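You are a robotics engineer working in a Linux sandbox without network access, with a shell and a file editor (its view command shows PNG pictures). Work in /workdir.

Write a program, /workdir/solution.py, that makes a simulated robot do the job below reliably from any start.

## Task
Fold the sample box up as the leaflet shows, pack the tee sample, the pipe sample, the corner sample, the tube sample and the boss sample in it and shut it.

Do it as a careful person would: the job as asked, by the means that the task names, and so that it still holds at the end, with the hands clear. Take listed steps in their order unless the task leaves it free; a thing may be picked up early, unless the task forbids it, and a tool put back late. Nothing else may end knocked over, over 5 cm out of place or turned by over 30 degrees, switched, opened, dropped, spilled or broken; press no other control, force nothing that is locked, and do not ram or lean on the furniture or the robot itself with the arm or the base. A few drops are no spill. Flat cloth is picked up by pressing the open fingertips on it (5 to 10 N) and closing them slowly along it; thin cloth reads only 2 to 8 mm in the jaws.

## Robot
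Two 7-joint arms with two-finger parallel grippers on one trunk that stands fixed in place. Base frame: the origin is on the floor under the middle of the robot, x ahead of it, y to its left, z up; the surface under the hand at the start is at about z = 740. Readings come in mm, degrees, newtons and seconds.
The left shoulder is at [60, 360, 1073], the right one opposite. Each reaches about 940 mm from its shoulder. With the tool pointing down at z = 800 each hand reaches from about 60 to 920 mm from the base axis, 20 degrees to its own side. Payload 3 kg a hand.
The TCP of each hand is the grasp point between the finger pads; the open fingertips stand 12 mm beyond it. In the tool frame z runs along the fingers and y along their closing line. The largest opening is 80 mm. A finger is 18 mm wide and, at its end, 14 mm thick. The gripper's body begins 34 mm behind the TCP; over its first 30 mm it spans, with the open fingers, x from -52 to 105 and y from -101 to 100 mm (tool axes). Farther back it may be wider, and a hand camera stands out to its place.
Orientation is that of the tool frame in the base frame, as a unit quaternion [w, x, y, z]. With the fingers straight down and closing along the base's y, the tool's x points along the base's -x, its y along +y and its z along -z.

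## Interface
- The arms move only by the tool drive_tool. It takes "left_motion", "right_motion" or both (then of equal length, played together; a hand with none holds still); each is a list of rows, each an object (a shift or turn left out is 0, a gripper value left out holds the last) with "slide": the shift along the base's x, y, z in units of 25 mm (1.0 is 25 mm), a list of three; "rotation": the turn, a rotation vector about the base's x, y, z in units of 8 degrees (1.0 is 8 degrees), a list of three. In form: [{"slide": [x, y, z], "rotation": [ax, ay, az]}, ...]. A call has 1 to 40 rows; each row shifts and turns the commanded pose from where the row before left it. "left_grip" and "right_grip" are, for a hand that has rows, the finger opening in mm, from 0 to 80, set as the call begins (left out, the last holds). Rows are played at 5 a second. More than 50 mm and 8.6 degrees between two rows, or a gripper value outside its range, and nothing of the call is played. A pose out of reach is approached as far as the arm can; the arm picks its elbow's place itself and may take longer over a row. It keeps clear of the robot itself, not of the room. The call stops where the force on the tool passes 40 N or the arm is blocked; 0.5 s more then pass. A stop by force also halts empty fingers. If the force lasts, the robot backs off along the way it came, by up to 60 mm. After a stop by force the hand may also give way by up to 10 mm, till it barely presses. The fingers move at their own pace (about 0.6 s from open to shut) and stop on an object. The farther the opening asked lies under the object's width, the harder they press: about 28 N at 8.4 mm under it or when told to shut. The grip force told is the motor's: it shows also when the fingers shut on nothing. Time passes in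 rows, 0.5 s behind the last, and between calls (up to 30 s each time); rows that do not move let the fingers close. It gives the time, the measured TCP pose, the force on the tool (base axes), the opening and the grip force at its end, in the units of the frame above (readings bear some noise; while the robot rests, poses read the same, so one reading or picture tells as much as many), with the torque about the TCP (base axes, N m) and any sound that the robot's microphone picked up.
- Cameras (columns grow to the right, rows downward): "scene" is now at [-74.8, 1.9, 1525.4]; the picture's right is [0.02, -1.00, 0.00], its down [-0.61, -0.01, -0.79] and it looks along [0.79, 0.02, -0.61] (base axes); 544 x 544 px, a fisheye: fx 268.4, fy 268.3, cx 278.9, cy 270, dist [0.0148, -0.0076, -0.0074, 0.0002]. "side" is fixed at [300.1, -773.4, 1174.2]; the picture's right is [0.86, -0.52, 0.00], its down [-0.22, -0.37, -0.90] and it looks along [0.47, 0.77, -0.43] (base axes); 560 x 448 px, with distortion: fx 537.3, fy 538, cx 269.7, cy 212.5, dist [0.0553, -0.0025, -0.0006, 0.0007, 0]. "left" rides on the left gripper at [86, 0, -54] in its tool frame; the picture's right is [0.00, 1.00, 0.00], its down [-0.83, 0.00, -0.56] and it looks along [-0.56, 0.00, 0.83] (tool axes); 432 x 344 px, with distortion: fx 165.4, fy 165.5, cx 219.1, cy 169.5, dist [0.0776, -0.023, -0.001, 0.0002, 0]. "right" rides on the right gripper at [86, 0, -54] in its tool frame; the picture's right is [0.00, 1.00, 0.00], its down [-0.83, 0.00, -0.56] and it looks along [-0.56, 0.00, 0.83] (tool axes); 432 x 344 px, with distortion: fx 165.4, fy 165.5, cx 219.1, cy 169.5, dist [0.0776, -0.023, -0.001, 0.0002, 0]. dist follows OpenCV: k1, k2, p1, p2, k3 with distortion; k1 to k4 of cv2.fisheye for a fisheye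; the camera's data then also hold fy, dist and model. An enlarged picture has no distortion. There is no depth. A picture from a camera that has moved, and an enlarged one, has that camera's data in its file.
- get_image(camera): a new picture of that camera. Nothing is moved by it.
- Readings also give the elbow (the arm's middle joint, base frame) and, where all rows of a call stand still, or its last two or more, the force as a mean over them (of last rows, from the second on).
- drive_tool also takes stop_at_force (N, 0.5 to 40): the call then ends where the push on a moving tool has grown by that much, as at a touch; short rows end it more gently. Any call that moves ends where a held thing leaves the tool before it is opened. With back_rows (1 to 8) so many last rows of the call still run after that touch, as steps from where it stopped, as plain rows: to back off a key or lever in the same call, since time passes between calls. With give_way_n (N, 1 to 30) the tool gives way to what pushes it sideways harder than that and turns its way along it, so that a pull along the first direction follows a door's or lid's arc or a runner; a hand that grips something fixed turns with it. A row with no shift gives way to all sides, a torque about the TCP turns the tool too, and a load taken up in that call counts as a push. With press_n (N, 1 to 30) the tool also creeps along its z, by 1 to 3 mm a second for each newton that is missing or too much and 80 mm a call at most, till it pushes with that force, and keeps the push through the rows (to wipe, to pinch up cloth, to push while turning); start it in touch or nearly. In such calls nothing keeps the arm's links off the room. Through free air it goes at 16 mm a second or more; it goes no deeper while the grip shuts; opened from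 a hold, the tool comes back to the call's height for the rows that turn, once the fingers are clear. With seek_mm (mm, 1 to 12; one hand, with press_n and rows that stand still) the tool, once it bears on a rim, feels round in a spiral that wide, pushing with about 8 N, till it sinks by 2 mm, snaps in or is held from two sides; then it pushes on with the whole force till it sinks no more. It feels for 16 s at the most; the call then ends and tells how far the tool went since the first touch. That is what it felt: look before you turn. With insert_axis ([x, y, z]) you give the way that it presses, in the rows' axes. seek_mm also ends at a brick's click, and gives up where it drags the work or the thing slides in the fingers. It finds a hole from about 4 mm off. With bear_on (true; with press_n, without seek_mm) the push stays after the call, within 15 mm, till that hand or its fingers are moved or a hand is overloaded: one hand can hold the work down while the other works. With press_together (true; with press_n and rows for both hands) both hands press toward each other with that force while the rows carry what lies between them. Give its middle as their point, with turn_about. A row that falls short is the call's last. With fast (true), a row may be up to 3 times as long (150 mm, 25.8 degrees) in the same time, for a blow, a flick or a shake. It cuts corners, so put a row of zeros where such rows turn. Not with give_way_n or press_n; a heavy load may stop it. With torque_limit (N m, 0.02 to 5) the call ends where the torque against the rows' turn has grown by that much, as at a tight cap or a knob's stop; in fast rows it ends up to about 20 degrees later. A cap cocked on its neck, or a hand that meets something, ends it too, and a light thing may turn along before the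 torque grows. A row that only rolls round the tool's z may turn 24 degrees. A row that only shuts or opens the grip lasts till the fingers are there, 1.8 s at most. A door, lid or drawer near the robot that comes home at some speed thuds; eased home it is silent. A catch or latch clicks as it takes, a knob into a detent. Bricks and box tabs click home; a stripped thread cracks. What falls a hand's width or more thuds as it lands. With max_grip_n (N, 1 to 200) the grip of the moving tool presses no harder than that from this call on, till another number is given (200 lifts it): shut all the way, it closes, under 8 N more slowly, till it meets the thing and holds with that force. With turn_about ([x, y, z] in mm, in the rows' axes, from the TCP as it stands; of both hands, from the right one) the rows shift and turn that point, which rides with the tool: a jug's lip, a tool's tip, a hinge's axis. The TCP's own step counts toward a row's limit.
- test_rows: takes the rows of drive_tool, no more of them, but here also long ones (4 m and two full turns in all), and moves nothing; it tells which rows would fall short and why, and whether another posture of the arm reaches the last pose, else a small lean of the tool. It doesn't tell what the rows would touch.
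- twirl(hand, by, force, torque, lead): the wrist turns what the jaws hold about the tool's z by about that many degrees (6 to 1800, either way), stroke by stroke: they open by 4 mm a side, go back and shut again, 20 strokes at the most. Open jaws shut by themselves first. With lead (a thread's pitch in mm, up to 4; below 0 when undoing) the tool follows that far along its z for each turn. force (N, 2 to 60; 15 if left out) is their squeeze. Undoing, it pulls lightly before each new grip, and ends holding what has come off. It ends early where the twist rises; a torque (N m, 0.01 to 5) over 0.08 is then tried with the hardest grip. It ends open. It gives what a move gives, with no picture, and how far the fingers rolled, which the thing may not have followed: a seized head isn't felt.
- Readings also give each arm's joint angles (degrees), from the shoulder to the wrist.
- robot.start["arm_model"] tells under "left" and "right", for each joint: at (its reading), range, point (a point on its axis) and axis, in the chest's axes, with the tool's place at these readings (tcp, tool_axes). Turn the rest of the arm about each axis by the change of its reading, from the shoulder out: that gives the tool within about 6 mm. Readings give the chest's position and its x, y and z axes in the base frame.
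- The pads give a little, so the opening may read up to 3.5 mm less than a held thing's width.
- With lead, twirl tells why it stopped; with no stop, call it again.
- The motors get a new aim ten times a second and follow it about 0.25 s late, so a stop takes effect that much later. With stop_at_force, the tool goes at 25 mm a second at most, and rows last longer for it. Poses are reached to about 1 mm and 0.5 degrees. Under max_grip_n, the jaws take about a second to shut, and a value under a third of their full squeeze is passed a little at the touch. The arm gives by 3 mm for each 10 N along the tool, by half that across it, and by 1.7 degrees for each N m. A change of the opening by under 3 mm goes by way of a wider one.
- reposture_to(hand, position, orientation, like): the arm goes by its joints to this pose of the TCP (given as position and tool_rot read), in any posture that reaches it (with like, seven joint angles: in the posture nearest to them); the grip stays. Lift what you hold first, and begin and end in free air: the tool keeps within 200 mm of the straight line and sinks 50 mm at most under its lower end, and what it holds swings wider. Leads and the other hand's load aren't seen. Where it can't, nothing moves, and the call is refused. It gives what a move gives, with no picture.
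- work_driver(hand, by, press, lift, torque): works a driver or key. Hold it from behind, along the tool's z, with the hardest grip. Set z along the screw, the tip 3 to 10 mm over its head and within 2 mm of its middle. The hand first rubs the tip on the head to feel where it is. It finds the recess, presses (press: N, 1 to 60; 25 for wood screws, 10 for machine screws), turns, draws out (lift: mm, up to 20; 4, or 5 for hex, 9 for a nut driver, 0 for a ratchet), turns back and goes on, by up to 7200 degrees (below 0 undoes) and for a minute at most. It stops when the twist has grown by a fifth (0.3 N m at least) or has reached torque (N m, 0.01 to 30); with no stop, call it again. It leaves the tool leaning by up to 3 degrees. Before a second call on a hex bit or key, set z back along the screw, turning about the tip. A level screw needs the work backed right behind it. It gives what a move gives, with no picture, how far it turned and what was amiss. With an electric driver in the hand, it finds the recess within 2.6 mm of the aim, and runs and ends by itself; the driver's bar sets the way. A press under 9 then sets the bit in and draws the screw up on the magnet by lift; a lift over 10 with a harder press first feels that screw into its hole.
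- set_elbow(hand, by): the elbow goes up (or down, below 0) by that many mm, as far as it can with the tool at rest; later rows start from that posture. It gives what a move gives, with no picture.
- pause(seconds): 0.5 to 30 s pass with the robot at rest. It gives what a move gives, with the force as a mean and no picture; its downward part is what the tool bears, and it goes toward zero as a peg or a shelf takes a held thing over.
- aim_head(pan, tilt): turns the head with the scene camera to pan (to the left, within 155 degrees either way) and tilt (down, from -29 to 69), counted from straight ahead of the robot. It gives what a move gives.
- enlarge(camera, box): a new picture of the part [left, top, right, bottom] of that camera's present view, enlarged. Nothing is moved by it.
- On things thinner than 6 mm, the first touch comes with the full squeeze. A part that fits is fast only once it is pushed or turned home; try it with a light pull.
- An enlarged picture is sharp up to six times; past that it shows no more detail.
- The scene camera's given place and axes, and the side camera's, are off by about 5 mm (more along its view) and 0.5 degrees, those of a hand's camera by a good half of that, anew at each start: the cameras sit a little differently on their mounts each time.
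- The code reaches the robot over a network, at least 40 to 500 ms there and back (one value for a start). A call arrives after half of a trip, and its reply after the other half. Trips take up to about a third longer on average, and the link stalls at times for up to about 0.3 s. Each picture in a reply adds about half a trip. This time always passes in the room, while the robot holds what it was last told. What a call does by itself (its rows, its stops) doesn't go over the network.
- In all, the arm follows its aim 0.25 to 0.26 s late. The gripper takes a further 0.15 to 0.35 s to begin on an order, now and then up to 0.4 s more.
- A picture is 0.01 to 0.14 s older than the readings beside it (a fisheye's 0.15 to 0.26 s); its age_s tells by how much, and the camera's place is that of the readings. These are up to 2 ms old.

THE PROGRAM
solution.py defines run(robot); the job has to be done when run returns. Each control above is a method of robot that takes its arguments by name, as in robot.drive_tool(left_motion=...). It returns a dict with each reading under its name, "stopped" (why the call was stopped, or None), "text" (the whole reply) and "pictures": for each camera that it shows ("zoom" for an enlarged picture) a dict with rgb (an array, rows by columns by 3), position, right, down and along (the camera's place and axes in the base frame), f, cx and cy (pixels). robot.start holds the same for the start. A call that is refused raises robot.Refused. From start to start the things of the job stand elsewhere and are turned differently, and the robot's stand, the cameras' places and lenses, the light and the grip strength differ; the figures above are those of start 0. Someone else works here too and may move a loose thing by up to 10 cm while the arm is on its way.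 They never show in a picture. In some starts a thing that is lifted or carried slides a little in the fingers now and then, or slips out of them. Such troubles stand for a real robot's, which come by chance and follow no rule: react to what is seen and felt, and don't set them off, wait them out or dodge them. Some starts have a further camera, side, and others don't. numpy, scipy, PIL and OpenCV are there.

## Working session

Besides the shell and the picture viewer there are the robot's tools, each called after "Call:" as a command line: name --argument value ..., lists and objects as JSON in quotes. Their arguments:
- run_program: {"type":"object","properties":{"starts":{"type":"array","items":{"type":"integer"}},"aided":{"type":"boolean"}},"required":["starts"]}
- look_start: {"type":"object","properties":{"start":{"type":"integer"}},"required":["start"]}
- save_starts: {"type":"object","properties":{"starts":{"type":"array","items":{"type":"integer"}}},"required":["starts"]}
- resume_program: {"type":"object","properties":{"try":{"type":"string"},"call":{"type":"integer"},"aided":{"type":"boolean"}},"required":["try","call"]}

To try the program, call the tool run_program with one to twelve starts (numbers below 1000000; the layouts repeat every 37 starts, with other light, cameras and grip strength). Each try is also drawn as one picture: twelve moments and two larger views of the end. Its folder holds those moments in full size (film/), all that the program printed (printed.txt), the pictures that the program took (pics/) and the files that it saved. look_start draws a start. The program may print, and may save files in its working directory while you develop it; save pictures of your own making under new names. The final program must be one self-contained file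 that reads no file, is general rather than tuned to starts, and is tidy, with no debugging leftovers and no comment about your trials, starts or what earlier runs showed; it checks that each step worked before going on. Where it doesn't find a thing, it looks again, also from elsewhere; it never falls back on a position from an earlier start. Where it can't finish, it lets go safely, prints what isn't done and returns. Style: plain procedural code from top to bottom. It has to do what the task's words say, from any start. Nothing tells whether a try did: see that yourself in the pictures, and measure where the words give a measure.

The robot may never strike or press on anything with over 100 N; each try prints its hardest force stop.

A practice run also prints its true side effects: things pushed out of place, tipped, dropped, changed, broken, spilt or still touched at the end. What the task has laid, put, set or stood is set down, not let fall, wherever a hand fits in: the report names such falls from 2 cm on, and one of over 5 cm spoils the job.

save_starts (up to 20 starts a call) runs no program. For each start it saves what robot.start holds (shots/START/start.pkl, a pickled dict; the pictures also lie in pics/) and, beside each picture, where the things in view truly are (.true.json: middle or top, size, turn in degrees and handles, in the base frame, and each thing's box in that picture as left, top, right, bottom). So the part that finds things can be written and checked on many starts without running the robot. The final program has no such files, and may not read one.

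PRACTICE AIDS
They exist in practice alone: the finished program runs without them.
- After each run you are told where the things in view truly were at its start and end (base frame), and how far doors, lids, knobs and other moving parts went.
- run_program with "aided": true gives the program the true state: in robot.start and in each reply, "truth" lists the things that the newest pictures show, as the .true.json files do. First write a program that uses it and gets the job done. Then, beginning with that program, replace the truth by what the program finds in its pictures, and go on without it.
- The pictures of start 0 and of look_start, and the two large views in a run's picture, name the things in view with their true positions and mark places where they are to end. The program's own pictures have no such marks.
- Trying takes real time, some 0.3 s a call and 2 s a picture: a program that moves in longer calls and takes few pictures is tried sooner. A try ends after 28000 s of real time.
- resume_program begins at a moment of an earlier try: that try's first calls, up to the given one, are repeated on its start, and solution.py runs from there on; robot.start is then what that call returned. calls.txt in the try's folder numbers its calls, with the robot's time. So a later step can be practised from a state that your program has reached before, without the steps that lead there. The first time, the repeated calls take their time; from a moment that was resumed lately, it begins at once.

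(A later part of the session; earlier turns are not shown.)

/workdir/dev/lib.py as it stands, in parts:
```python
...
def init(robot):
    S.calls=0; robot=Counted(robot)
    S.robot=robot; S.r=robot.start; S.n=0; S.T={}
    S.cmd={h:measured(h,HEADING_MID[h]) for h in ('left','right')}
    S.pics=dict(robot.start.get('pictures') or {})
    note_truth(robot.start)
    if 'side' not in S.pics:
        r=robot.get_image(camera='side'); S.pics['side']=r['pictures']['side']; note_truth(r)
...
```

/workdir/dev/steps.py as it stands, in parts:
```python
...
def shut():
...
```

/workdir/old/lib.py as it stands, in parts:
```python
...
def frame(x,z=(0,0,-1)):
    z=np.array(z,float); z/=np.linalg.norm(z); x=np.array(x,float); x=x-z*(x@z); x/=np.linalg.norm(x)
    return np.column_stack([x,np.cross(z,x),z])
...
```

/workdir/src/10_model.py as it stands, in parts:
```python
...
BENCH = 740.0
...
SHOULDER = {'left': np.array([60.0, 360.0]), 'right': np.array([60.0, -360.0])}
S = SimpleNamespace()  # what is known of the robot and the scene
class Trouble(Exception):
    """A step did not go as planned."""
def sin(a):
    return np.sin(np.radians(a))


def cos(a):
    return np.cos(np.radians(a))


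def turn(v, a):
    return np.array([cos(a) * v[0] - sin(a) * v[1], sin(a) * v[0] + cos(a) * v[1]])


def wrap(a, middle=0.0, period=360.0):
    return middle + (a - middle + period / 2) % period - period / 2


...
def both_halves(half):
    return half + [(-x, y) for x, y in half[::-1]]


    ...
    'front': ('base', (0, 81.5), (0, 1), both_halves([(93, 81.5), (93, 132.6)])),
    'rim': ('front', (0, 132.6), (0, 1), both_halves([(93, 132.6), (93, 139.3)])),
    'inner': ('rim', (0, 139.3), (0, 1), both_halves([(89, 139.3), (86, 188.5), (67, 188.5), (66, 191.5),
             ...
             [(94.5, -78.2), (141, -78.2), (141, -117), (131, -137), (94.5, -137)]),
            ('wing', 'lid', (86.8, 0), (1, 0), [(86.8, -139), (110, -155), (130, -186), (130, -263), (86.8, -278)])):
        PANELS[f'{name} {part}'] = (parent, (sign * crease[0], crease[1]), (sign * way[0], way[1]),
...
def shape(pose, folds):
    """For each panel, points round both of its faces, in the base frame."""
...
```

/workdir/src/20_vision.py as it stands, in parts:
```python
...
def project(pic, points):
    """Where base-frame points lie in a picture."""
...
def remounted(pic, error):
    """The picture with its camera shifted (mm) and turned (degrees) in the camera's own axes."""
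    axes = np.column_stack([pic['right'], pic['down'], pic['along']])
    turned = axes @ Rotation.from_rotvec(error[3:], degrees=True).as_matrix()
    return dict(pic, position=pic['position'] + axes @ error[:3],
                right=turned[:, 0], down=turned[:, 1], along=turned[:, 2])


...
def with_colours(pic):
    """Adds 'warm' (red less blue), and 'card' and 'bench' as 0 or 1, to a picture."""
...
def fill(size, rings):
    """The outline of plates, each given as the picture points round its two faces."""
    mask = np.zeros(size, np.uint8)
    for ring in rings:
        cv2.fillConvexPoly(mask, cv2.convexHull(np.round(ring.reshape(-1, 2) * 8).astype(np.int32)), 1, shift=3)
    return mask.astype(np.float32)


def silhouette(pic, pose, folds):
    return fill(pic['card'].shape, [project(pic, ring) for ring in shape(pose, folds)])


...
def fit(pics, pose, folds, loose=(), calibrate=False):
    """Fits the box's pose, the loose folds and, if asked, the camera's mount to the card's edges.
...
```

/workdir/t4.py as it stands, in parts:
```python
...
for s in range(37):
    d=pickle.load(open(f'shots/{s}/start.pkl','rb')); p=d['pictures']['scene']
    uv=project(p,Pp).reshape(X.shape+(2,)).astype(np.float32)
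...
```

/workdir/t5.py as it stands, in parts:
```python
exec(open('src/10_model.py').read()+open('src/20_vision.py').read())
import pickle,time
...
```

View /workdir/pics/s.png

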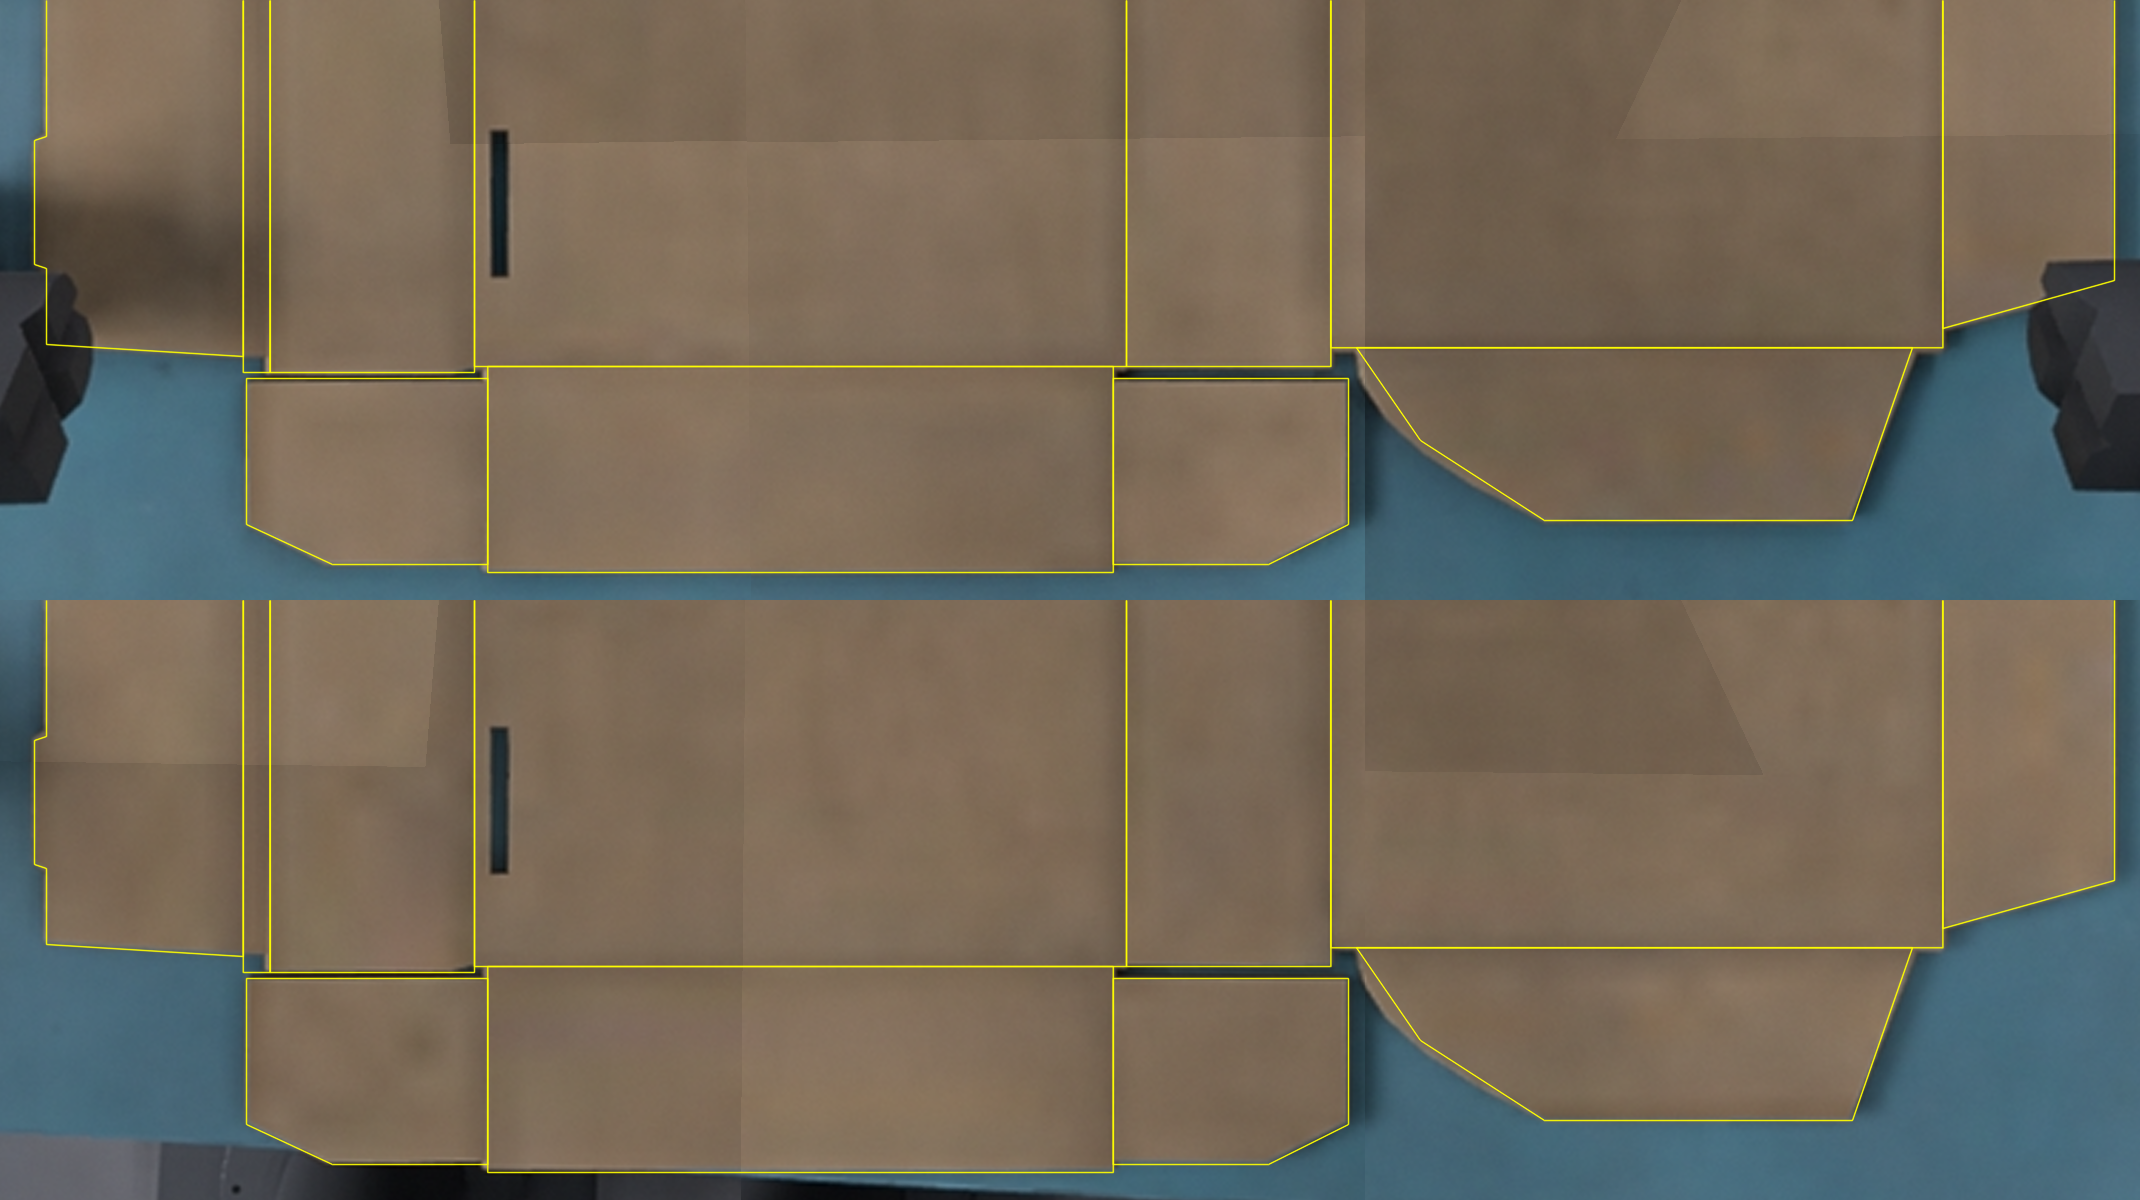

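```bash
cd /workdir && python3 - <<'E'
s=open('src/10_model.py').read()
s=s.replace("""('wing', 'lid', (86.8, 0), (1, 0), [(86.8, -139), (110, -155), (130, -186), (130, -263), (86.8, -278)])):""","""('wing', 'lid', (86.8, 0), (1, 0), [(86.8, -139), (95, -140.5), (104, -146), (113, -156), (130, -186),
                                                (130, -263), (86.8, -278)])):""")
s=s.replace("both_halves([(93, 132.6), (93, 139.3)])","both_halves([(89, 132.6), (89, 139.3)])")
open('src/10_model.py','w').write(s)
E
cat >> src/20_vision.py <<'E'

def mismatch(pic, pose, folds):
    """The share of the silhouette's area by which the model and the picture's card differ."""
    mask = silhouette(pic, pose, folds)
    near = fill(mask.shape, [project(pic, in_base(pose, [(x, y, 0) for x in np.linspace(-170, 170, 9)
                                                        for y in np.linspace(-340, 210, 9)]))])
    return ((mask * pic['bench']).sum() + ((1 - mask) * near * pic['card']).sum()) / max(1, mask.sum())


def in_base(pose, points):
    x, y, z = np.array(points, float).T
    return np.column_stack([turn((x, y), pose[2]).T + pose[:2], z + BENCH])


def from_above(pic, image, xs, ys, height=0.0):
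    """An image as seen on a level grid; rows run along x."""
    x, y = np.meshgrid(xs, ys, indexing='ij')
    uv = project(pic, np.stack([x, y, np.full_like(x, BENCH + height)], axis=-1)).astype(np.float32)
    return cv2.remap(image, uv[..., 0], uv[..., 1], cv2.INTER_LINEAR)


def search_box(pic, folds, guess, yaws):
    """The pose at which the box's silhouette best covers card in a picture of the whole bench."""
    xs, ys = np.arange(0, 1300, 4.0), np.arange(-900, 700, 4.0)
    evidence = from_above(pic, pic['card'] - pic['bench'], xs, ys)
    best = (-np.inf, None)
    for yaw in yaws:
        rings = []
        for ring in shape([*guess, yaw], folds):
            ray = ring - pic['position']
            shadow = pic['position'] + ray * (BENCH - pic['position'][2]) / ray[..., 2:]
            rings.append((shadow[..., 1::-1] - guess[::-1]) / 4 + 90)
        mask = fill((181, 181), rings)
        score = cv2.matchTemplate(evidence, 2 * mask - cv2.dilate(mask, np.ones((11, 11))), cv2.TM_CCORR)
        i, j = np.unravel_index(score.argmax(), score.shape)
        if score[i, j] / mask.sum() > best[0]:
            best = score[i, j] / mask.sum(), np.array([xs[i + 90], ys[j + 90], wrap(yaw)])
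    if best[0] < 0.5:
        raise Trouble('the box is not to be seen')
    return best[1]


def bench_edge(pic, xs, ys):
    """The x at which the bench begins, between the given y."""
    bench, card = (from_above(pic, pic[key], xs, ys) > 0.5 for key in ('bench', 'card'))
    begins = (np.cumsum(2 * bench - 1, axis=0) + 1e-3 * np.arange(len(xs))[:, None]).argmin(axis=0)
    plain = (begins > 2) & (begins < len(xs) - 8)
    plain &= ~np.array([card[max(0, k - 6):k + 3, j].any() for j, k in enumerate(begins)])
    return xs[begins[plain]] + (xs[1] - xs[0]) / 2

E
cat > src/40_motion.py <<'E'

# ---------------------------------------------------------------- moving the hands

def tool_frame(pose):
    lean = Rotation.from_rotvec([-pose[5], pose[4], 0], degrees=True)
    axes = (lean * Rotation.from_euler('z', pose[3], degrees=True)).as_matrix() @ np.diag([1.0, -1, -1])
    return np.array(pose[:3]) - 12 * axes[:, 2], axes


def measured(hand):
    w, x, y, z = S.reply[hand + '_tool_rot']
    axes = Rotation.from_quat([x, y, z, w]).as_matrix()
    slant = np.hypot(*axes[:2, 2])
    lean = -axes[:2, 2] * np.degrees(np.arctan2(slant, -axes[2, 2])) / max(slant, 1e-9)
    ahead = Rotation.from_rotvec([lean[1], -lean[0], 0], degrees=True).apply(axes[:, 0])
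    heading = wrap(np.degrees(np.arctan2(ahead[1], ahead[0])), S.aim[hand][3])
    return np.array([*(S.reply[hand + '_position'] + 12 * axes[:, 2]), heading, *lean])


def force(hand):
    return np.array(S.reply[hand + '_force'], float)


def width(hand):
    return S.reply[hand + '_gripper_width']


def rows_through(poses):
    frames = [tool_frame(pose) for pose in poses]
    return [{'slide': ((b[0] - a[0]) / 25).tolist(),
             'rotation': (Rotation.from_matrix(b[1] @ a[1].T).as_rotvec(degrees=True) / 8).tolist()}
            for a, b in zip(frames, frames[1:])]


def move(paths, mm=40.0, deg=8.0, grips=None, hold=0, may_stop=False, **options):
    """Moves hands through their lists of poses, together, at mm and deg a row, and rests for hold rows."""
    for hand in paths:
        if np.linalg.norm(force(hand)) < 2.5 and np.linalg.norm((measured(hand) - S.aim[hand])[:3]) > 2:
            S.aim[hand] = measured(hand)
    tracks = {hand: [S.aim[hand]] for hand in paths}
    legs = max(len(path) for path in paths.values())
    for leg in range(legs):
        ways = {hand: path[min(leg, len(path) - 1)] - tracks[hand][-1] for hand, path in paths.items()}
        length = max(np.linalg.norm(way[:3]) + 0.21 * np.hypot(*way[4:]) for way in ways.values())
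        count = int(np.ceil(max(0.5, length / mm, *[np.linalg.norm(way[3:]) / deg for way in ways.values()]) - 1e-6))
        shares = [k / count for k in range(1, count)]
        if leg == legs - 1 and length / count > 10:
            shares += [1 - rest / count for rest in (0.45, 0.18, 0.05)]
        for hand, way in ways.items():
            tracks[hand] += [tracks[hand][-1] + way * share for share in shares + [1]]
    rows = {hand: rows_through(track + track[-1:] * hold) for hand, track in tracks.items()}
    for first in range(0, max(map(len, rows.values())), 40):
        S.reply = S.robot.drive_tool(**{hand + '_motion': rows[hand][first:first + 40] for hand in paths},
                                     **{hand + '_grip': float(grip) for hand, grip in (grips or {}).items()},
                                     **options)
        S.clicks += S.reply['text'].partition('heard:')[2].count('click')
        if S.reply['stopped']:
            break
    for hand in S.aim:
        off = np.linalg.norm((measured(hand) - S.aim[hand])[:3])
        if hand in paths:
            S.aim[hand] = measured(hand) if S.reply['stopped'] or 'press_n' in options else tracks[hand][-1]
        elif S.reply['stopped'] and np.linalg.norm(force(hand)) < 10 and off > 5:
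            S.aim[hand] = measured(hand)
    if S.reply['stopped'] and not may_stop:
        raise Trouble(S.reply['stopped'])
    for hand in paths:
        if np.linalg.norm((measured(hand) - S.aim[hand])[:3]) > 8 + np.linalg.norm(force(hand)):
            S.aim[hand] = measured(hand)
            raise Trouble(f'the {hand} hand fell short')


def go(hand, *path, grip=None, **options):
    move({hand: path}, grips=None if grip is None else {hand: grip}, **options)


def at(x, y, z, heading, lean_x=0.0, lean_y=0.0):
    """A hand pose given in the box's frame."""
    yaw = S.frame[2]
    return np.array([*(S.frame[:2] + turn((x, y), yaw)), BENCH + z, heading + yaw, *turn((lean_x, lean_y), yaw)])


def above(pose, z):
    return np.array([*pose[:2], BENCH + z, *pose[3:]])


def rise(hand, z=100.0, **options):
    go(hand, above(S.aim[hand], max(z, S.aim[hand][2] - BENCH)), **options)


def travel(hand, pose, z=100.0, **options):
    """Goes to a pose by way of a height that clears the box and the samples."""
    path = [above(S.aim[hand], z)] if S.aim[hand][2] < BENCH + z - 5 else []
    path += [above(pose, z)] if pose[2] < BENCH + z - 5 else []
    go(hand, *path, pose, **options)


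def park(hand, side=330.0, z=160.0):
    """Takes a hand out of the way, to its own side of the box."""
    sign = 1 if hand == 'left' else -1
    pose = np.array([min(S.box[0], 520), np.clip(S.box[1] + sign * side, -560, 560), BENCH + z, 180 - 90 * sign, 0, 0])
    if np.abs(pose - S.aim[hand]).max() > 25:
        travel(hand, pose, min(z, 120))


def pinch(hand, pose, least, most):
    """Shuts the jaws at a pose and checks that they hold something of the right thickness."""
    go(hand, pose, grip=0, hold=4)
    if width(hand) > most:
        go(hand, pose, hold=3)
    if not least < width(hand) < most:
        raise Trouble(f'the {hand} jaws read {width(hand)} mm')


def release(hand, opening):
    go(hand, S.aim[hand], grip=opening, hold=3)


def hover(hand, x, y, heading, lean_x, lean_y):
    """Brings the shut fingertips to just over the flat card."""
    along, across = turn((lean_x, lean_y), -heading)
    pose = at(x, y, 6.3 + 7 * abs(sin(along)) + 12 * abs(sin(across)), heading, lean_x, lean_y)
    travel(hand, above(pose, 90), grip=0)
    go(hand, pose, hold=1)


def bear(hand, newtons):
    """Presses the card down from hover(); the push stays till the hand moves."""
    go(hand, S.aim[hand] - [0, 0, 5, 0, 0, 0], mm=1, hold=2, may_stop=True)
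    for _ in range(6):
        missing = newtons - force(hand)[2]
        if missing < 3:
            return
        go(hand, S.aim[hand] - [0, 0, missing / 2.9, 0, 0, 0], mm=1.5, hold=2, may_stop=True)
    raise Trouble(f'the {hand} hand finds nothing to hold down')


def let_go():
    """Sets down what is carried, opens what pinches and lifts both hands clear."""
    if S.carried is not None and width('left') > 2:
        try:
            travel('left', above(S.carried, 30), 76, mm=20)
            go('left', S.carried, mm=3, stop_at_force=6, may_stop=True)
        except (Trouble, S.robot.Refused):
            pass
    S.carried = None
    for hand in sorted(S.aim, key=lambda hand: -S.aim[hand][2]):
        try:
            if 1.2 < width(hand) < 60:
                go(hand, measured(hand), grip=width(hand) + 14, hold=3, may_stop=True, max_grip_n=200)
            rise(hand, 130, mm=15, may_stop=True)
        except (Trouble, S.robot.Refused):
            pass

E
cat > src/50_look.py <<'E'

# ---------------------------------------------------------------- looking

def picture(camera):
    S.reply = S.robot.get_image(camera=camera)
    return with_colours(remounted(S.reply['pictures'][camera], S.mount[camera]))


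def close_up(camera, whole, points):
    """An enlarged picture of the part of a camera's view that holds these points."""
    uv = np.clip(project(whole, points), 0, whole['rgb'].shape[1::-1])
    S.reply = S.robot.enlarge(camera=camera, box=[int(v) for v in (*uv.min(axis=0), *uv.max(axis=0))])
    return with_colours(remounted(S.reply['pictures']['zoom'], S.mount[camera]))


def overview():
    """The bench as the head sees it, with the hands out of the way."""
    side = np.array([330, 540, BENCH + 260, 90, 0, 0.0])
    for hand in S.aim:
        if S.aim[hand][2] < BENCH + 95:
            rise(hand)
    move({'left': [side], 'right': [side * [1, -1, 1, 3, 1, 1]]})
    return picture('scene')


def look_from(point, heading=270.0, height=165.0):
    travel('right', np.array([*point, BENCH + height, heading, 0, 0]), hold=1)
    return picture('right')


def survey():
    """Finds the blank and the bench's edge, and where the right hand's camera sits on its mount."""
    scene = overview()
    pose = search_box(scene, S.folds, S.box[:2], np.arange(0, 360, 4))
    seen_from_head = pose = fit([scene], pose, S.folds)[0]
    edges = bench_edge(scene, np.arange(200, 700, 4.0), np.arange(-450, 250, 10.0))
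    if len(edges) < 10:
        raise Trouble('the edge of the bench is not to be seen')
    S.edge = np.median(edges)
    middle = pose[:2] + turn((0, -65), pose[2])
    pics = [look_from(middle + turn((aside, 0), heading), heading, height)
            for heading, aside, height in ((270, 90, 165), (270, -70, 165), (190, 20, 130), (125, 40, 165))]
    pose, _, error, share = fit(pics, pose, S.folds, calibrate=True)
    if share < 0.5:
        raise Trouble('the blank is not seen well')
    S.mount['right'] = S.mount['right'] + error
    S.head_error = seen_from_head[:2] - pose[:2]
    S.box = S.frame = pose
    pic = look_from((S.edge + 70, pose[1] - 30))
    edges = bench_edge(pic, S.edge + np.arange(-40, 40, 1.0), pose[1] + np.arange(-170, 330, 4.0))
    S.edge = np.median(edges) if len(edges) > 10 else S.edge - S.head_error[0]
    S.surveyed = True


def locate(*loose, focus=0.0):
    """Measures the box's pose and the loose folds with the right hand's camera, over box y = focus."""
    if S.aim['left'][1] < S.box[1] + focus + 260:
        park('left')
    for attempt in range(3):
        pic = look_from(S.box[:2] + turn((0, focus), S.box[2]) - [0, 15], height=165 + 30 * attempt)
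        pose, folds = fit([pic], S.box, S.folds)[0], dict(S.folds)
        for name in loose:
            folds[name] = min(range(0, 111, 5), key=lambda angle: mismatch(pic, pose, {**folds, name: angle})
                              + 1e-5 * abs(angle - S.folds.get(name, 0)))
        upright = [name for name in folds if folds[name] > 10 and name.endswith(('side', 'wing', 'flap'))]
        pose, folds, _, share = fit([pic], pose, folds, upright)
        if share > 0.4 and mismatch(pic, pose, folds) < 0.04:
            S.box, S.frame, S.folds = pose, pose, folds
            return
        S.box = search_box(overview(), S.folds, S.box[:2], S.box[2] + np.arange(-120, 121, 4)) - [*S.head_error, 0]
    raise Trouble('the box does not look as it should')

E
cat > src/60_fold.py <<'E'

# ---------------------------------------------------------------- folding

def pushing(angle, length, depth, lean, half=9.0, lead=1.5):
    """Where fingertips stand (outward and up from a crease) to hold a panel at an angle.

    They lean outward, reach depth past the panel's edge and are 2 * half thick; lead is their give.
    """
    along, behind = np.array([cos(angle), sin(angle)]), np.array([sin(angle), -cos(angle)])
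    shaft, face = np.array([sin(lean), cos(lean)]), np.array([-cos(lean), sin(lean)])
    if angle + lean < 90:
        return length * along + 1.5 * behind - depth * shaft - (half - lead) * face
    corner = (length - depth + np.interp(angle + lean, [165, 195], [0, 14])) * along + (1.5 - lead) * behind
    return corner - half * face + behind * max(0, 2 * half * (behind @ face))


def fold_over(hand, crease, way, length, heading, last, aside=0.0, holder=None, dwell=25):
    """Folds a panel that points the given way to its last angle, far enough for the card's spring.

    With a holder still to press, the panel hangs over the bench's edge; else it is lifted a little already.
    """
    out, across = turn((1, 0), way), turn((0, 1), way)
    first, depth = (0, 22) if holder else (20, 7)

    def pose(u, z, lean):
        return at(*(crease + u * out), 1.5 + z, heading, *(lean * out + aside * across))

    def holding(angle, lead=1.5, back=0.0):
        lean = np.interp(angle, [70, 140], [18, 32])
        reach = np.interp(angle, [0, 30] if holder else [30, 60], [depth, 11])
        u, z = pushing(angle, length, reach, lean, lead=lead)
        return pose(u + back, z, lean)

    go(hand, above(holding(first, 0, 10), 45), holding(first, 0, 10), grip=0, hold=1)
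    if holder:
        bear(holder, 26)
    go(hand, holding(first, 0), *[holding(angle) for angle in range(first + 4, 91, 5)], mm=8)
    go(hand, *[holding(angle) for angle in [*range(95, last, 5), last]], mm=14, hold=dwell)
    go(hand, *[holding(angle, 0) for angle in range(last, 89, -10)], holding(80, 0, 10), pose(40, 80, 12), mm=15)


def lift_edge(crease, way, length, heading, aside, last):
    """Lifts a panel off the bench with the back of the right fingers, while the left hand holds the card."""
    out, across = turn((1, 0), way), turn((0, 1), way)
    low = 7 * abs(sin(aside))

    def pose(u, z):
        return at(*(crease + (u + 12.5) * out), z + low, heading, *(aside * across))

    go('right', pose(length + 7, 100), pose(length + 4, 3.5), grip=0, hold=1)
    for _ in range(3):
        go('right', pose(length + 4, 3.5), hold=8, press_n=4, may_stop=True)
        if not S.reply['stopped']:
            break
    z = measured('right')[2] - BENCH - low
    S.aim['right'] = pose(length + 4, z)
    bear('left', 29)
    go('right', pose(length - 4, z), mm=1, hold=1, press_n=4)
    S.aim['right'] = pose(length - 4, -2)
    bite = 4 + np.clip((10 - turn(force('right'), -S.frame[2]) @ out) / 2.2, 0, 4)
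    arc = [pose(length * cos(a) + 1.5 * sin(a) - np.interp(a, [16, 44], [bite, 3]), length * sin(a) - 1)
           for a in (6, 13, 20, 26, 32, 38, 44, 50, 55) if a <= last]
    go('right', pose(length - bite, -2), pose(length - bite, -2), *arc, mm=10)
    go('right', pose(length + 6, 45), pose(length + 8, 70), hold=1)
    S.aim['right'] = measured('right')


def drag_to_edge():
    """Draws the flat blank toward the robot till its near side hangs over the bench's edge."""
    for _ in range(6):
        yaw = wrap(S.box[2], 0, 180)
        dx = S.edge + 111 * cos(yaw) - 14 * abs(sin(yaw)) - S.box[0]
        if dx > -7:
            return
        dy = np.clip(-200 - S.box[1], 0, -dx)
        hover('right', 0, -10, 180 - S.box[2], 0, 0)
        go('right', S.aim['right'], hold=5, press_n=12, may_stop=True)
        start = S.aim['right']
        go('right', start + [1.08 * dx, 1.08 * dy, 0, 0, 0, 0], mm=4, press_n=12, may_stop=True)
        S.box = S.box + [*(S.aim['right'] - start)[:2] * 0.9, 0]
        rise('right', 60)
        locate()
    raise Trouble('the blank does not slide')


def carry_box(hand, grasp, goal, lift):
    start, path = S.box, []
    for share in np.linspace(0, 1, 12)[1:]:
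        S.frame = start + (goal - start) * share
        path.append(at(*grasp) + [0, 0, lift * (share < 1), 0, 0, 0])
    try:
        go(hand, *path, mm=15, deg=4, hold=2)
    finally:
        yaw = measured(hand)[3] - grasp[3]
        S.box = S.frame = np.array([*(measured(hand)[:2] - turn(grasp[:2], yaw)), wrap(yaw)])
    release(hand, 30)
    rise(hand)


def settle(y, focus=0.0):
    """Puts the box square to the bench's edge, at this y, holding it by a standing wall."""
    for _ in range(5):
        swing = wrap(-S.box[2], 60)
        goal = np.array([S.edge + 100, y, S.box[2] + swing])
        if np.all(np.abs(goal - S.box) < [7, 15, 3]):
            return
        if abs(swing) > 115:
            goal = np.array([np.clip(500, S.edge + 110, S.edge + 145), y, S.box[2] + swing / 2])
        if S.folds.get('inner', 0) > 80 and np.hypot(*(at(0, 78, 0, 0)[:2] - SHOULDER['left'])) < 750:
            park('right')
            grasp = (0, 78.5, 22, 180)
            travel('left', at(*grasp), grip=30)
            pinch('left', at(*grasp), 6, 13)
            carry_box('left', grasp, goal, 1)
        else:
            sign = -1 if S.folds.get('near side', 0) > 60 else 1
            midway = (S.box[2] + goal[2]) / 2
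            grasp = (sign * 93.5, -55, 32, wrap(90 + midway, 245, 180) - midway)
            travel('right', at(*grasp), grip=50, mm=30)
            pinch('right', at(*grasp), 1.2, 5)
            carry_box('right', grasp, goal, 8 if abs(swing) > 60 else 1)
        locate(focus=focus)
    raise Trouble('the box does not come to its place')


def hook_side():
    """Folds up the side that hangs over the bench's edge."""
    S.frame = np.array([*S.box[:2], wrap(S.box[2], 0, 180)])
    hover('right', 38, -25, min(360, 380 - S.frame[2]), 9, -12)
    travel('left', at(-160, 120, 120, 180, -12, 8))
    fold_over('left', np.array([-91.5, 5]), 180, 51.5, 180, 148, -8, holder='right')


def first_side():
    drag_to_edge()
    hook_side()


def second_side():
    settle(FOLD_Y)
    if S.folds['near side'] < 76:
        hook_side()
        return
    travel('right', at(170, -60, 120, 270))
    hover('left', -38, 30, 180, -9, 12)
    lift_edge(np.array([91.5, 10]), 0, 51.5, 270, -14, 55)
    fold_over('right', np.array([91.5, -5]), 0, 51.5, 180, 148, -8)


def twist_ear(hand, name):
    """Pinches an ear and turns it in, past square, so that it springs back to square."""
    side, end = (1 if 'far' in name else -1), (1 if 'front' in name else -1)

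    def pose(angle):
        way = 90 * end + side * end * angle
        return at(*(np.array([92 * side, 78.2 * end]) + turn((49, 0), way)), 34,
                  way if end > 0 else way + 270 + 90 * side)

    first = int(S.folds.get(name, 0))
    travel(hand, pose(first), grip=50, mm=30)
    pinch(hand, pose(first), 1.2, 5)
    go(hand, *[pose(angle) for angle in [*range(first + 5, 155, 5), 155]], hold=25)
    if width(hand) < 1.2:
        raise Trouble('the ear slipped')
    go(hand, *[pose(angle) for angle in [*range(145, 92, -10), 92]])
    release(hand, 30)
    S.folds[name] = 90
    rise(hand)


def ears(end):
    settle(FOLD_Y)
    worker, holder = ('right', 'left') if end == 'back' else ('left', 'right')
    if end == 'back':
        hover(holder, 0, 170, 90, 0, 8)
    else:
        hover(holder, 0, -180, 270, 0, -15)
    bear(holder, 20)
    for name in (f'far {end} ear', f'near {end} ear'):
        if S.folds.get(name, 0) < 60:
            twist_ear(worker, name)
    rise(holder, 120)


def front_wall():
    """Raises the front wall and rolls its inner part over the ears till the tabs click in."""
    settle(FOLD_Y)

    def tipping(tilt):
        y, z = turn((35.5, 33), tilt)
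        return at(92, y - 81.5, z, 270, 0, -18 - tilt)

    def raising(angle, tilt=0.0, lead=1.5, x=50.0):
        y, z = turn((163, 1.5), tilt)
        u, up = pushing(angle, 110, 14, 20, 12.5, lead)
        return at(x, y - 81.5 + u, z + up, 180, 0, 20)

    # The right hand tips the tray, so that a left finger gets under the front wall's end.
    travel('right', tipping(0) + [3, 0, 0, 0, 0, 0], grip=50, mm=30)
    pinch('right', tipping(0), 1.2, 5)
    go('right', tipping(10), mm=4, deg=2, hold=1)
    travel('left', raising(10, 10, -18), grip=0, hold=1)
    go('left', *[raising(angle, 10, 3) for angle in (10, 13, 16, 20, 25, 30)], mm=5)
    tilts = (8, 6, 4, 2, 0, 0)
    move({'left': [raising(45 - 1.5 * tilt, tilt, 3) for tilt in tilts],
          'right': [tipping(tilt) for tilt in tilts[:-1]] + [tipping(0) - [0, 0, 4, 0, 0, 0]]}, mm=8)
    go('left', *[raising(a, x=np.interp(a, [50, 80], [50, 10])) for a in range(50, 91, 5)], mm=10, hold=15)
    go('left', *[raising(angle, 0, 0, 10) for angle in range(80, 44, -10)], raising(45, 0, -15, 10), mm=15, hold=1)
    roll_over()
    release('right', 30)
    go('right', at(92, -60, 100, 270, 0, -18))


def roll_over():
    half = 26

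    def standing(angle, lead=1.5):
        u, z = pushing(angle, 107, 12, 8, 12.5 + half, lead)
        return at(0, 81.5 + u, 1.5 + z, 180, 0, 8)

    def levelling(angle):
        lean, rim = np.interp(angle, [130, 180], [8, 0]), (angle + 90) / 2
        u, z = pushing(angle, 49.2, 12, lean, 6.25)
        return at(0, 81.5 + 6.7 * cos(rim) + u + (half + 6.25) * cos(lean),
                  52.6 + 6.7 * sin(rim) + z - (half + 6.25) * sin(lean), 180, 0, lean)

    def tucking(angle):
        r = np.interp(angle, [0, 60], [36, 40])
        return at(0, 75 - r * cos(angle) - 1.5 * sin(angle) + half, 53.5 - r * sin(angle), 180)

    # One finger of the open hand takes the wall over; the other comes to stand outside it.
    go('left', standing(45, -15) + [0, 10, 0, 0, 0, 0], mm=15)
    go('left', standing(45, -15), grip=2 * half, hold=3)
    go('left', *[standing(angle) for angle in range(45, 91, 5)], mm=12)
    go('left', *[levelling(angle) for angle in range(95, 176, 5)], mm=10)
    go('left', *[tucking(angle) for angle in range(5, 61, 5)], mm=5, hold=1)
    S.clicks = 0
    for _ in range(3):
        go('left', at(0, 78, 21, 180), at(0, 78, 23, 180), grip=0, mm=1.5, hold=4, may_stop=True, max_grip_n=200)
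        if width('left') < 12:
            go('left', at(0, 78, 3, 180), mm=2, hold=3, may_stop=True, max_grip_n=10)
        squeezed = width('left')
        go('left', at(0, 78, 18, 180), grip=squeezed + 14, mm=4, hold=3, max_grip_n=200)
        if squeezed < 12 and S.clicks:
            S.folds.update(front=90, rim=79, inner=100)
            rise('left')
            return
    raise Trouble('the tabs did not click in')


def crease_flap():
    """Creases the lid's flap only lightly: its spring is what keeps the lid shut."""
    settle(PACK_Y, -215)
    travel('right', at(0, -345, 110, 180))
    hover('left', 0, -172, 90, 0, 5)
    lift_edge(np.array([0, -285.6]), 270, 42.9, 180, 0, 44)
    fold_over('right', np.array([0, -285.6]), 270, 42.9, 270, 100, dwell=10)


def crease_far_wing():
    settle(PACK_Y, -215)
    travel('right', at(170, -260, 120, 270))
    hover('left', -38, -205, 180, -12, 0)
    lift_edge(np.array([86.8, -210]), 0, 43.2, 270, -14, 55)
    fold_over('right', np.array([86.8, -215]), 0, 43.2, 180, 166)


def crease_near_wing():
    settle(PACK_Y, -215)
    hover('right', 30, -205, 360, 12, 0)
    travel('left', at(-160, -100, 120, 180, -12, 0))
    fold_over('left', np.array([-86.8, -205]), 180, 43.2, 180, 162, holder='right')


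def shut_lid():
    """Raises the back wall, lowers the lid with its wings inside and tucks the flap in."""
    def lifting(angle):
        y, z = turn((150, 22), angle)
        return at(86.8, -81.5 - y, 1.5 + z, 270, 0, angle - 10)

    def raising(angle, lead=2.0):
        lean = np.interp(angle, [20, 90], [25, 30])
        u, z = pushing(angle, 205.5, depth, lean, 12.5, lead)
        return at(0, -81.5 - u, 1.5 + z, 180, 0, -lean)

    def lowering(angle, r, opening=80.0):
        corner = turn((r, 1.5), 90 - angle) + [-81.5, 52.6]
        return at(0, *(corner - turn((opening / 2 + 12.5 * (angle < 60), 0), 30)), 180, 0, -30)

    def tucking(angle, flap, r, back=0.0):
        corner = turn((153, 0), 90 - angle) + turn((r, 1.5 + back), 90 - angle - flap) + [-81.5, 52.6]
        return at(0, *(corner + turn((9, 0), -30)), 90, 0, 30)

    flat = S.folds.get('back', 0) < 30
    depth = 16 if flat else 34
    if flat:
        settle(PACK_Y, -215)
        travel('right', above(lifting(0), 100), grip=44)
        travel('left', at(0, 78.5, 22, 180), grip=30)
        pinch('left', at(0, 78.5, 22, 180), 6, 13)
        go('right', lifting(0), mm=20)
        pinch('right', lifting(0), 1.2, 5)
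        S.folds['back'] = 10
        go('right', *[lifting(angle) for angle in range(5, 46, 5)], mm=15, hold=10)
        go('right', *[lifting(angle) for angle in range(40, 19, -5)], mm=15)
        release('right', 44)
        rise('right', 170)
    travel('right', raising(10, -22), 160, grip=0, hold=1)
    S.folds.update(back=50, lid=30)
    go('right', *[raising(angle) for angle in range(10, 91, 5)], mm=20)
    if flat:
        release('left', 30)
    travel('left', at(0, 260, 130, 90, 0, 30), 80, grip=0 if not flat else None)
    go('right', *[lowering(angle, 154 - depth, 0) for angle in range(5, 41, 5)], mm=20)

    # The right hand opens: one finger presses the lid, the other backs the back wall.
    go('right', lowering(40, 154 - depth), grip=80, mm=20)
    go('right', *[lowering(*place) for place in ((45, 120), (50, 100), (55, 85), (59, 80), (62, 68), (68, 68))],
       mm=10, hold=1)
    go('left', tucking(68, 45, 30, 25), grip=0)
    go('left', *[tucking(68, flap, 30) for flap in (45, 60, 70, 80, 90, 100, 108)], mm=4, hold=1)
    stages = ((70, 105, 30), (72, 103, 28), (74, 101, 26), (77, 98, 22))
    move({'left': [tucking(*stage) for stage in stages], 'right': [lowering(stage[0], 68) for stage in stages]},
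         mm=3, hold=1)
    go('left', tucking(77, 98, 22, 20), at(0, 260, 130, 90, 0, 30), mm=20)
    go('right', *[lowering(angle, 68) for angle in (80, 85, 90.5)], mm=2, hold=10)
    go('right', S.aim['right'] + [0, -4, 12, 0, 0, 0], mm=3)
    rise('right', 200)

E
python3 - <<'E'
import sys; sys.path.insert(0,'dev')
import pickle,numpy as np,cv2
from lib import project
from PIL import Image
xs=np.arange(700,-200,-2.); ys=np.arange(800,-800,-2.)
Y,X=np.meshgrid(ys,xs)
P=np.stack([X,Y,np.full_like(X,740)],-1).reshape(-1,3)
t=[]
for s in (10,6):
    p=pickle.load(open(f'shots/{s}/start.pkl','rb'))['pictures']['scene']
    uv=project(p,P).reshape(X.shape+(2,)).astype(np.float32)
    im=cv2.remap(p['rgb'],uv[...,0],uv[...,1],cv2.INTER_LINEAR)
    for x in range(0,700,100): cv2.putText(im,f'-{x}',(395,(700-x)//2+3),0,.35,(255,255,0),1)
    t.append(im)
Image.fromarray(np.hstack(t)).save('pics/s.png')
E
```

```text
(no output)
```

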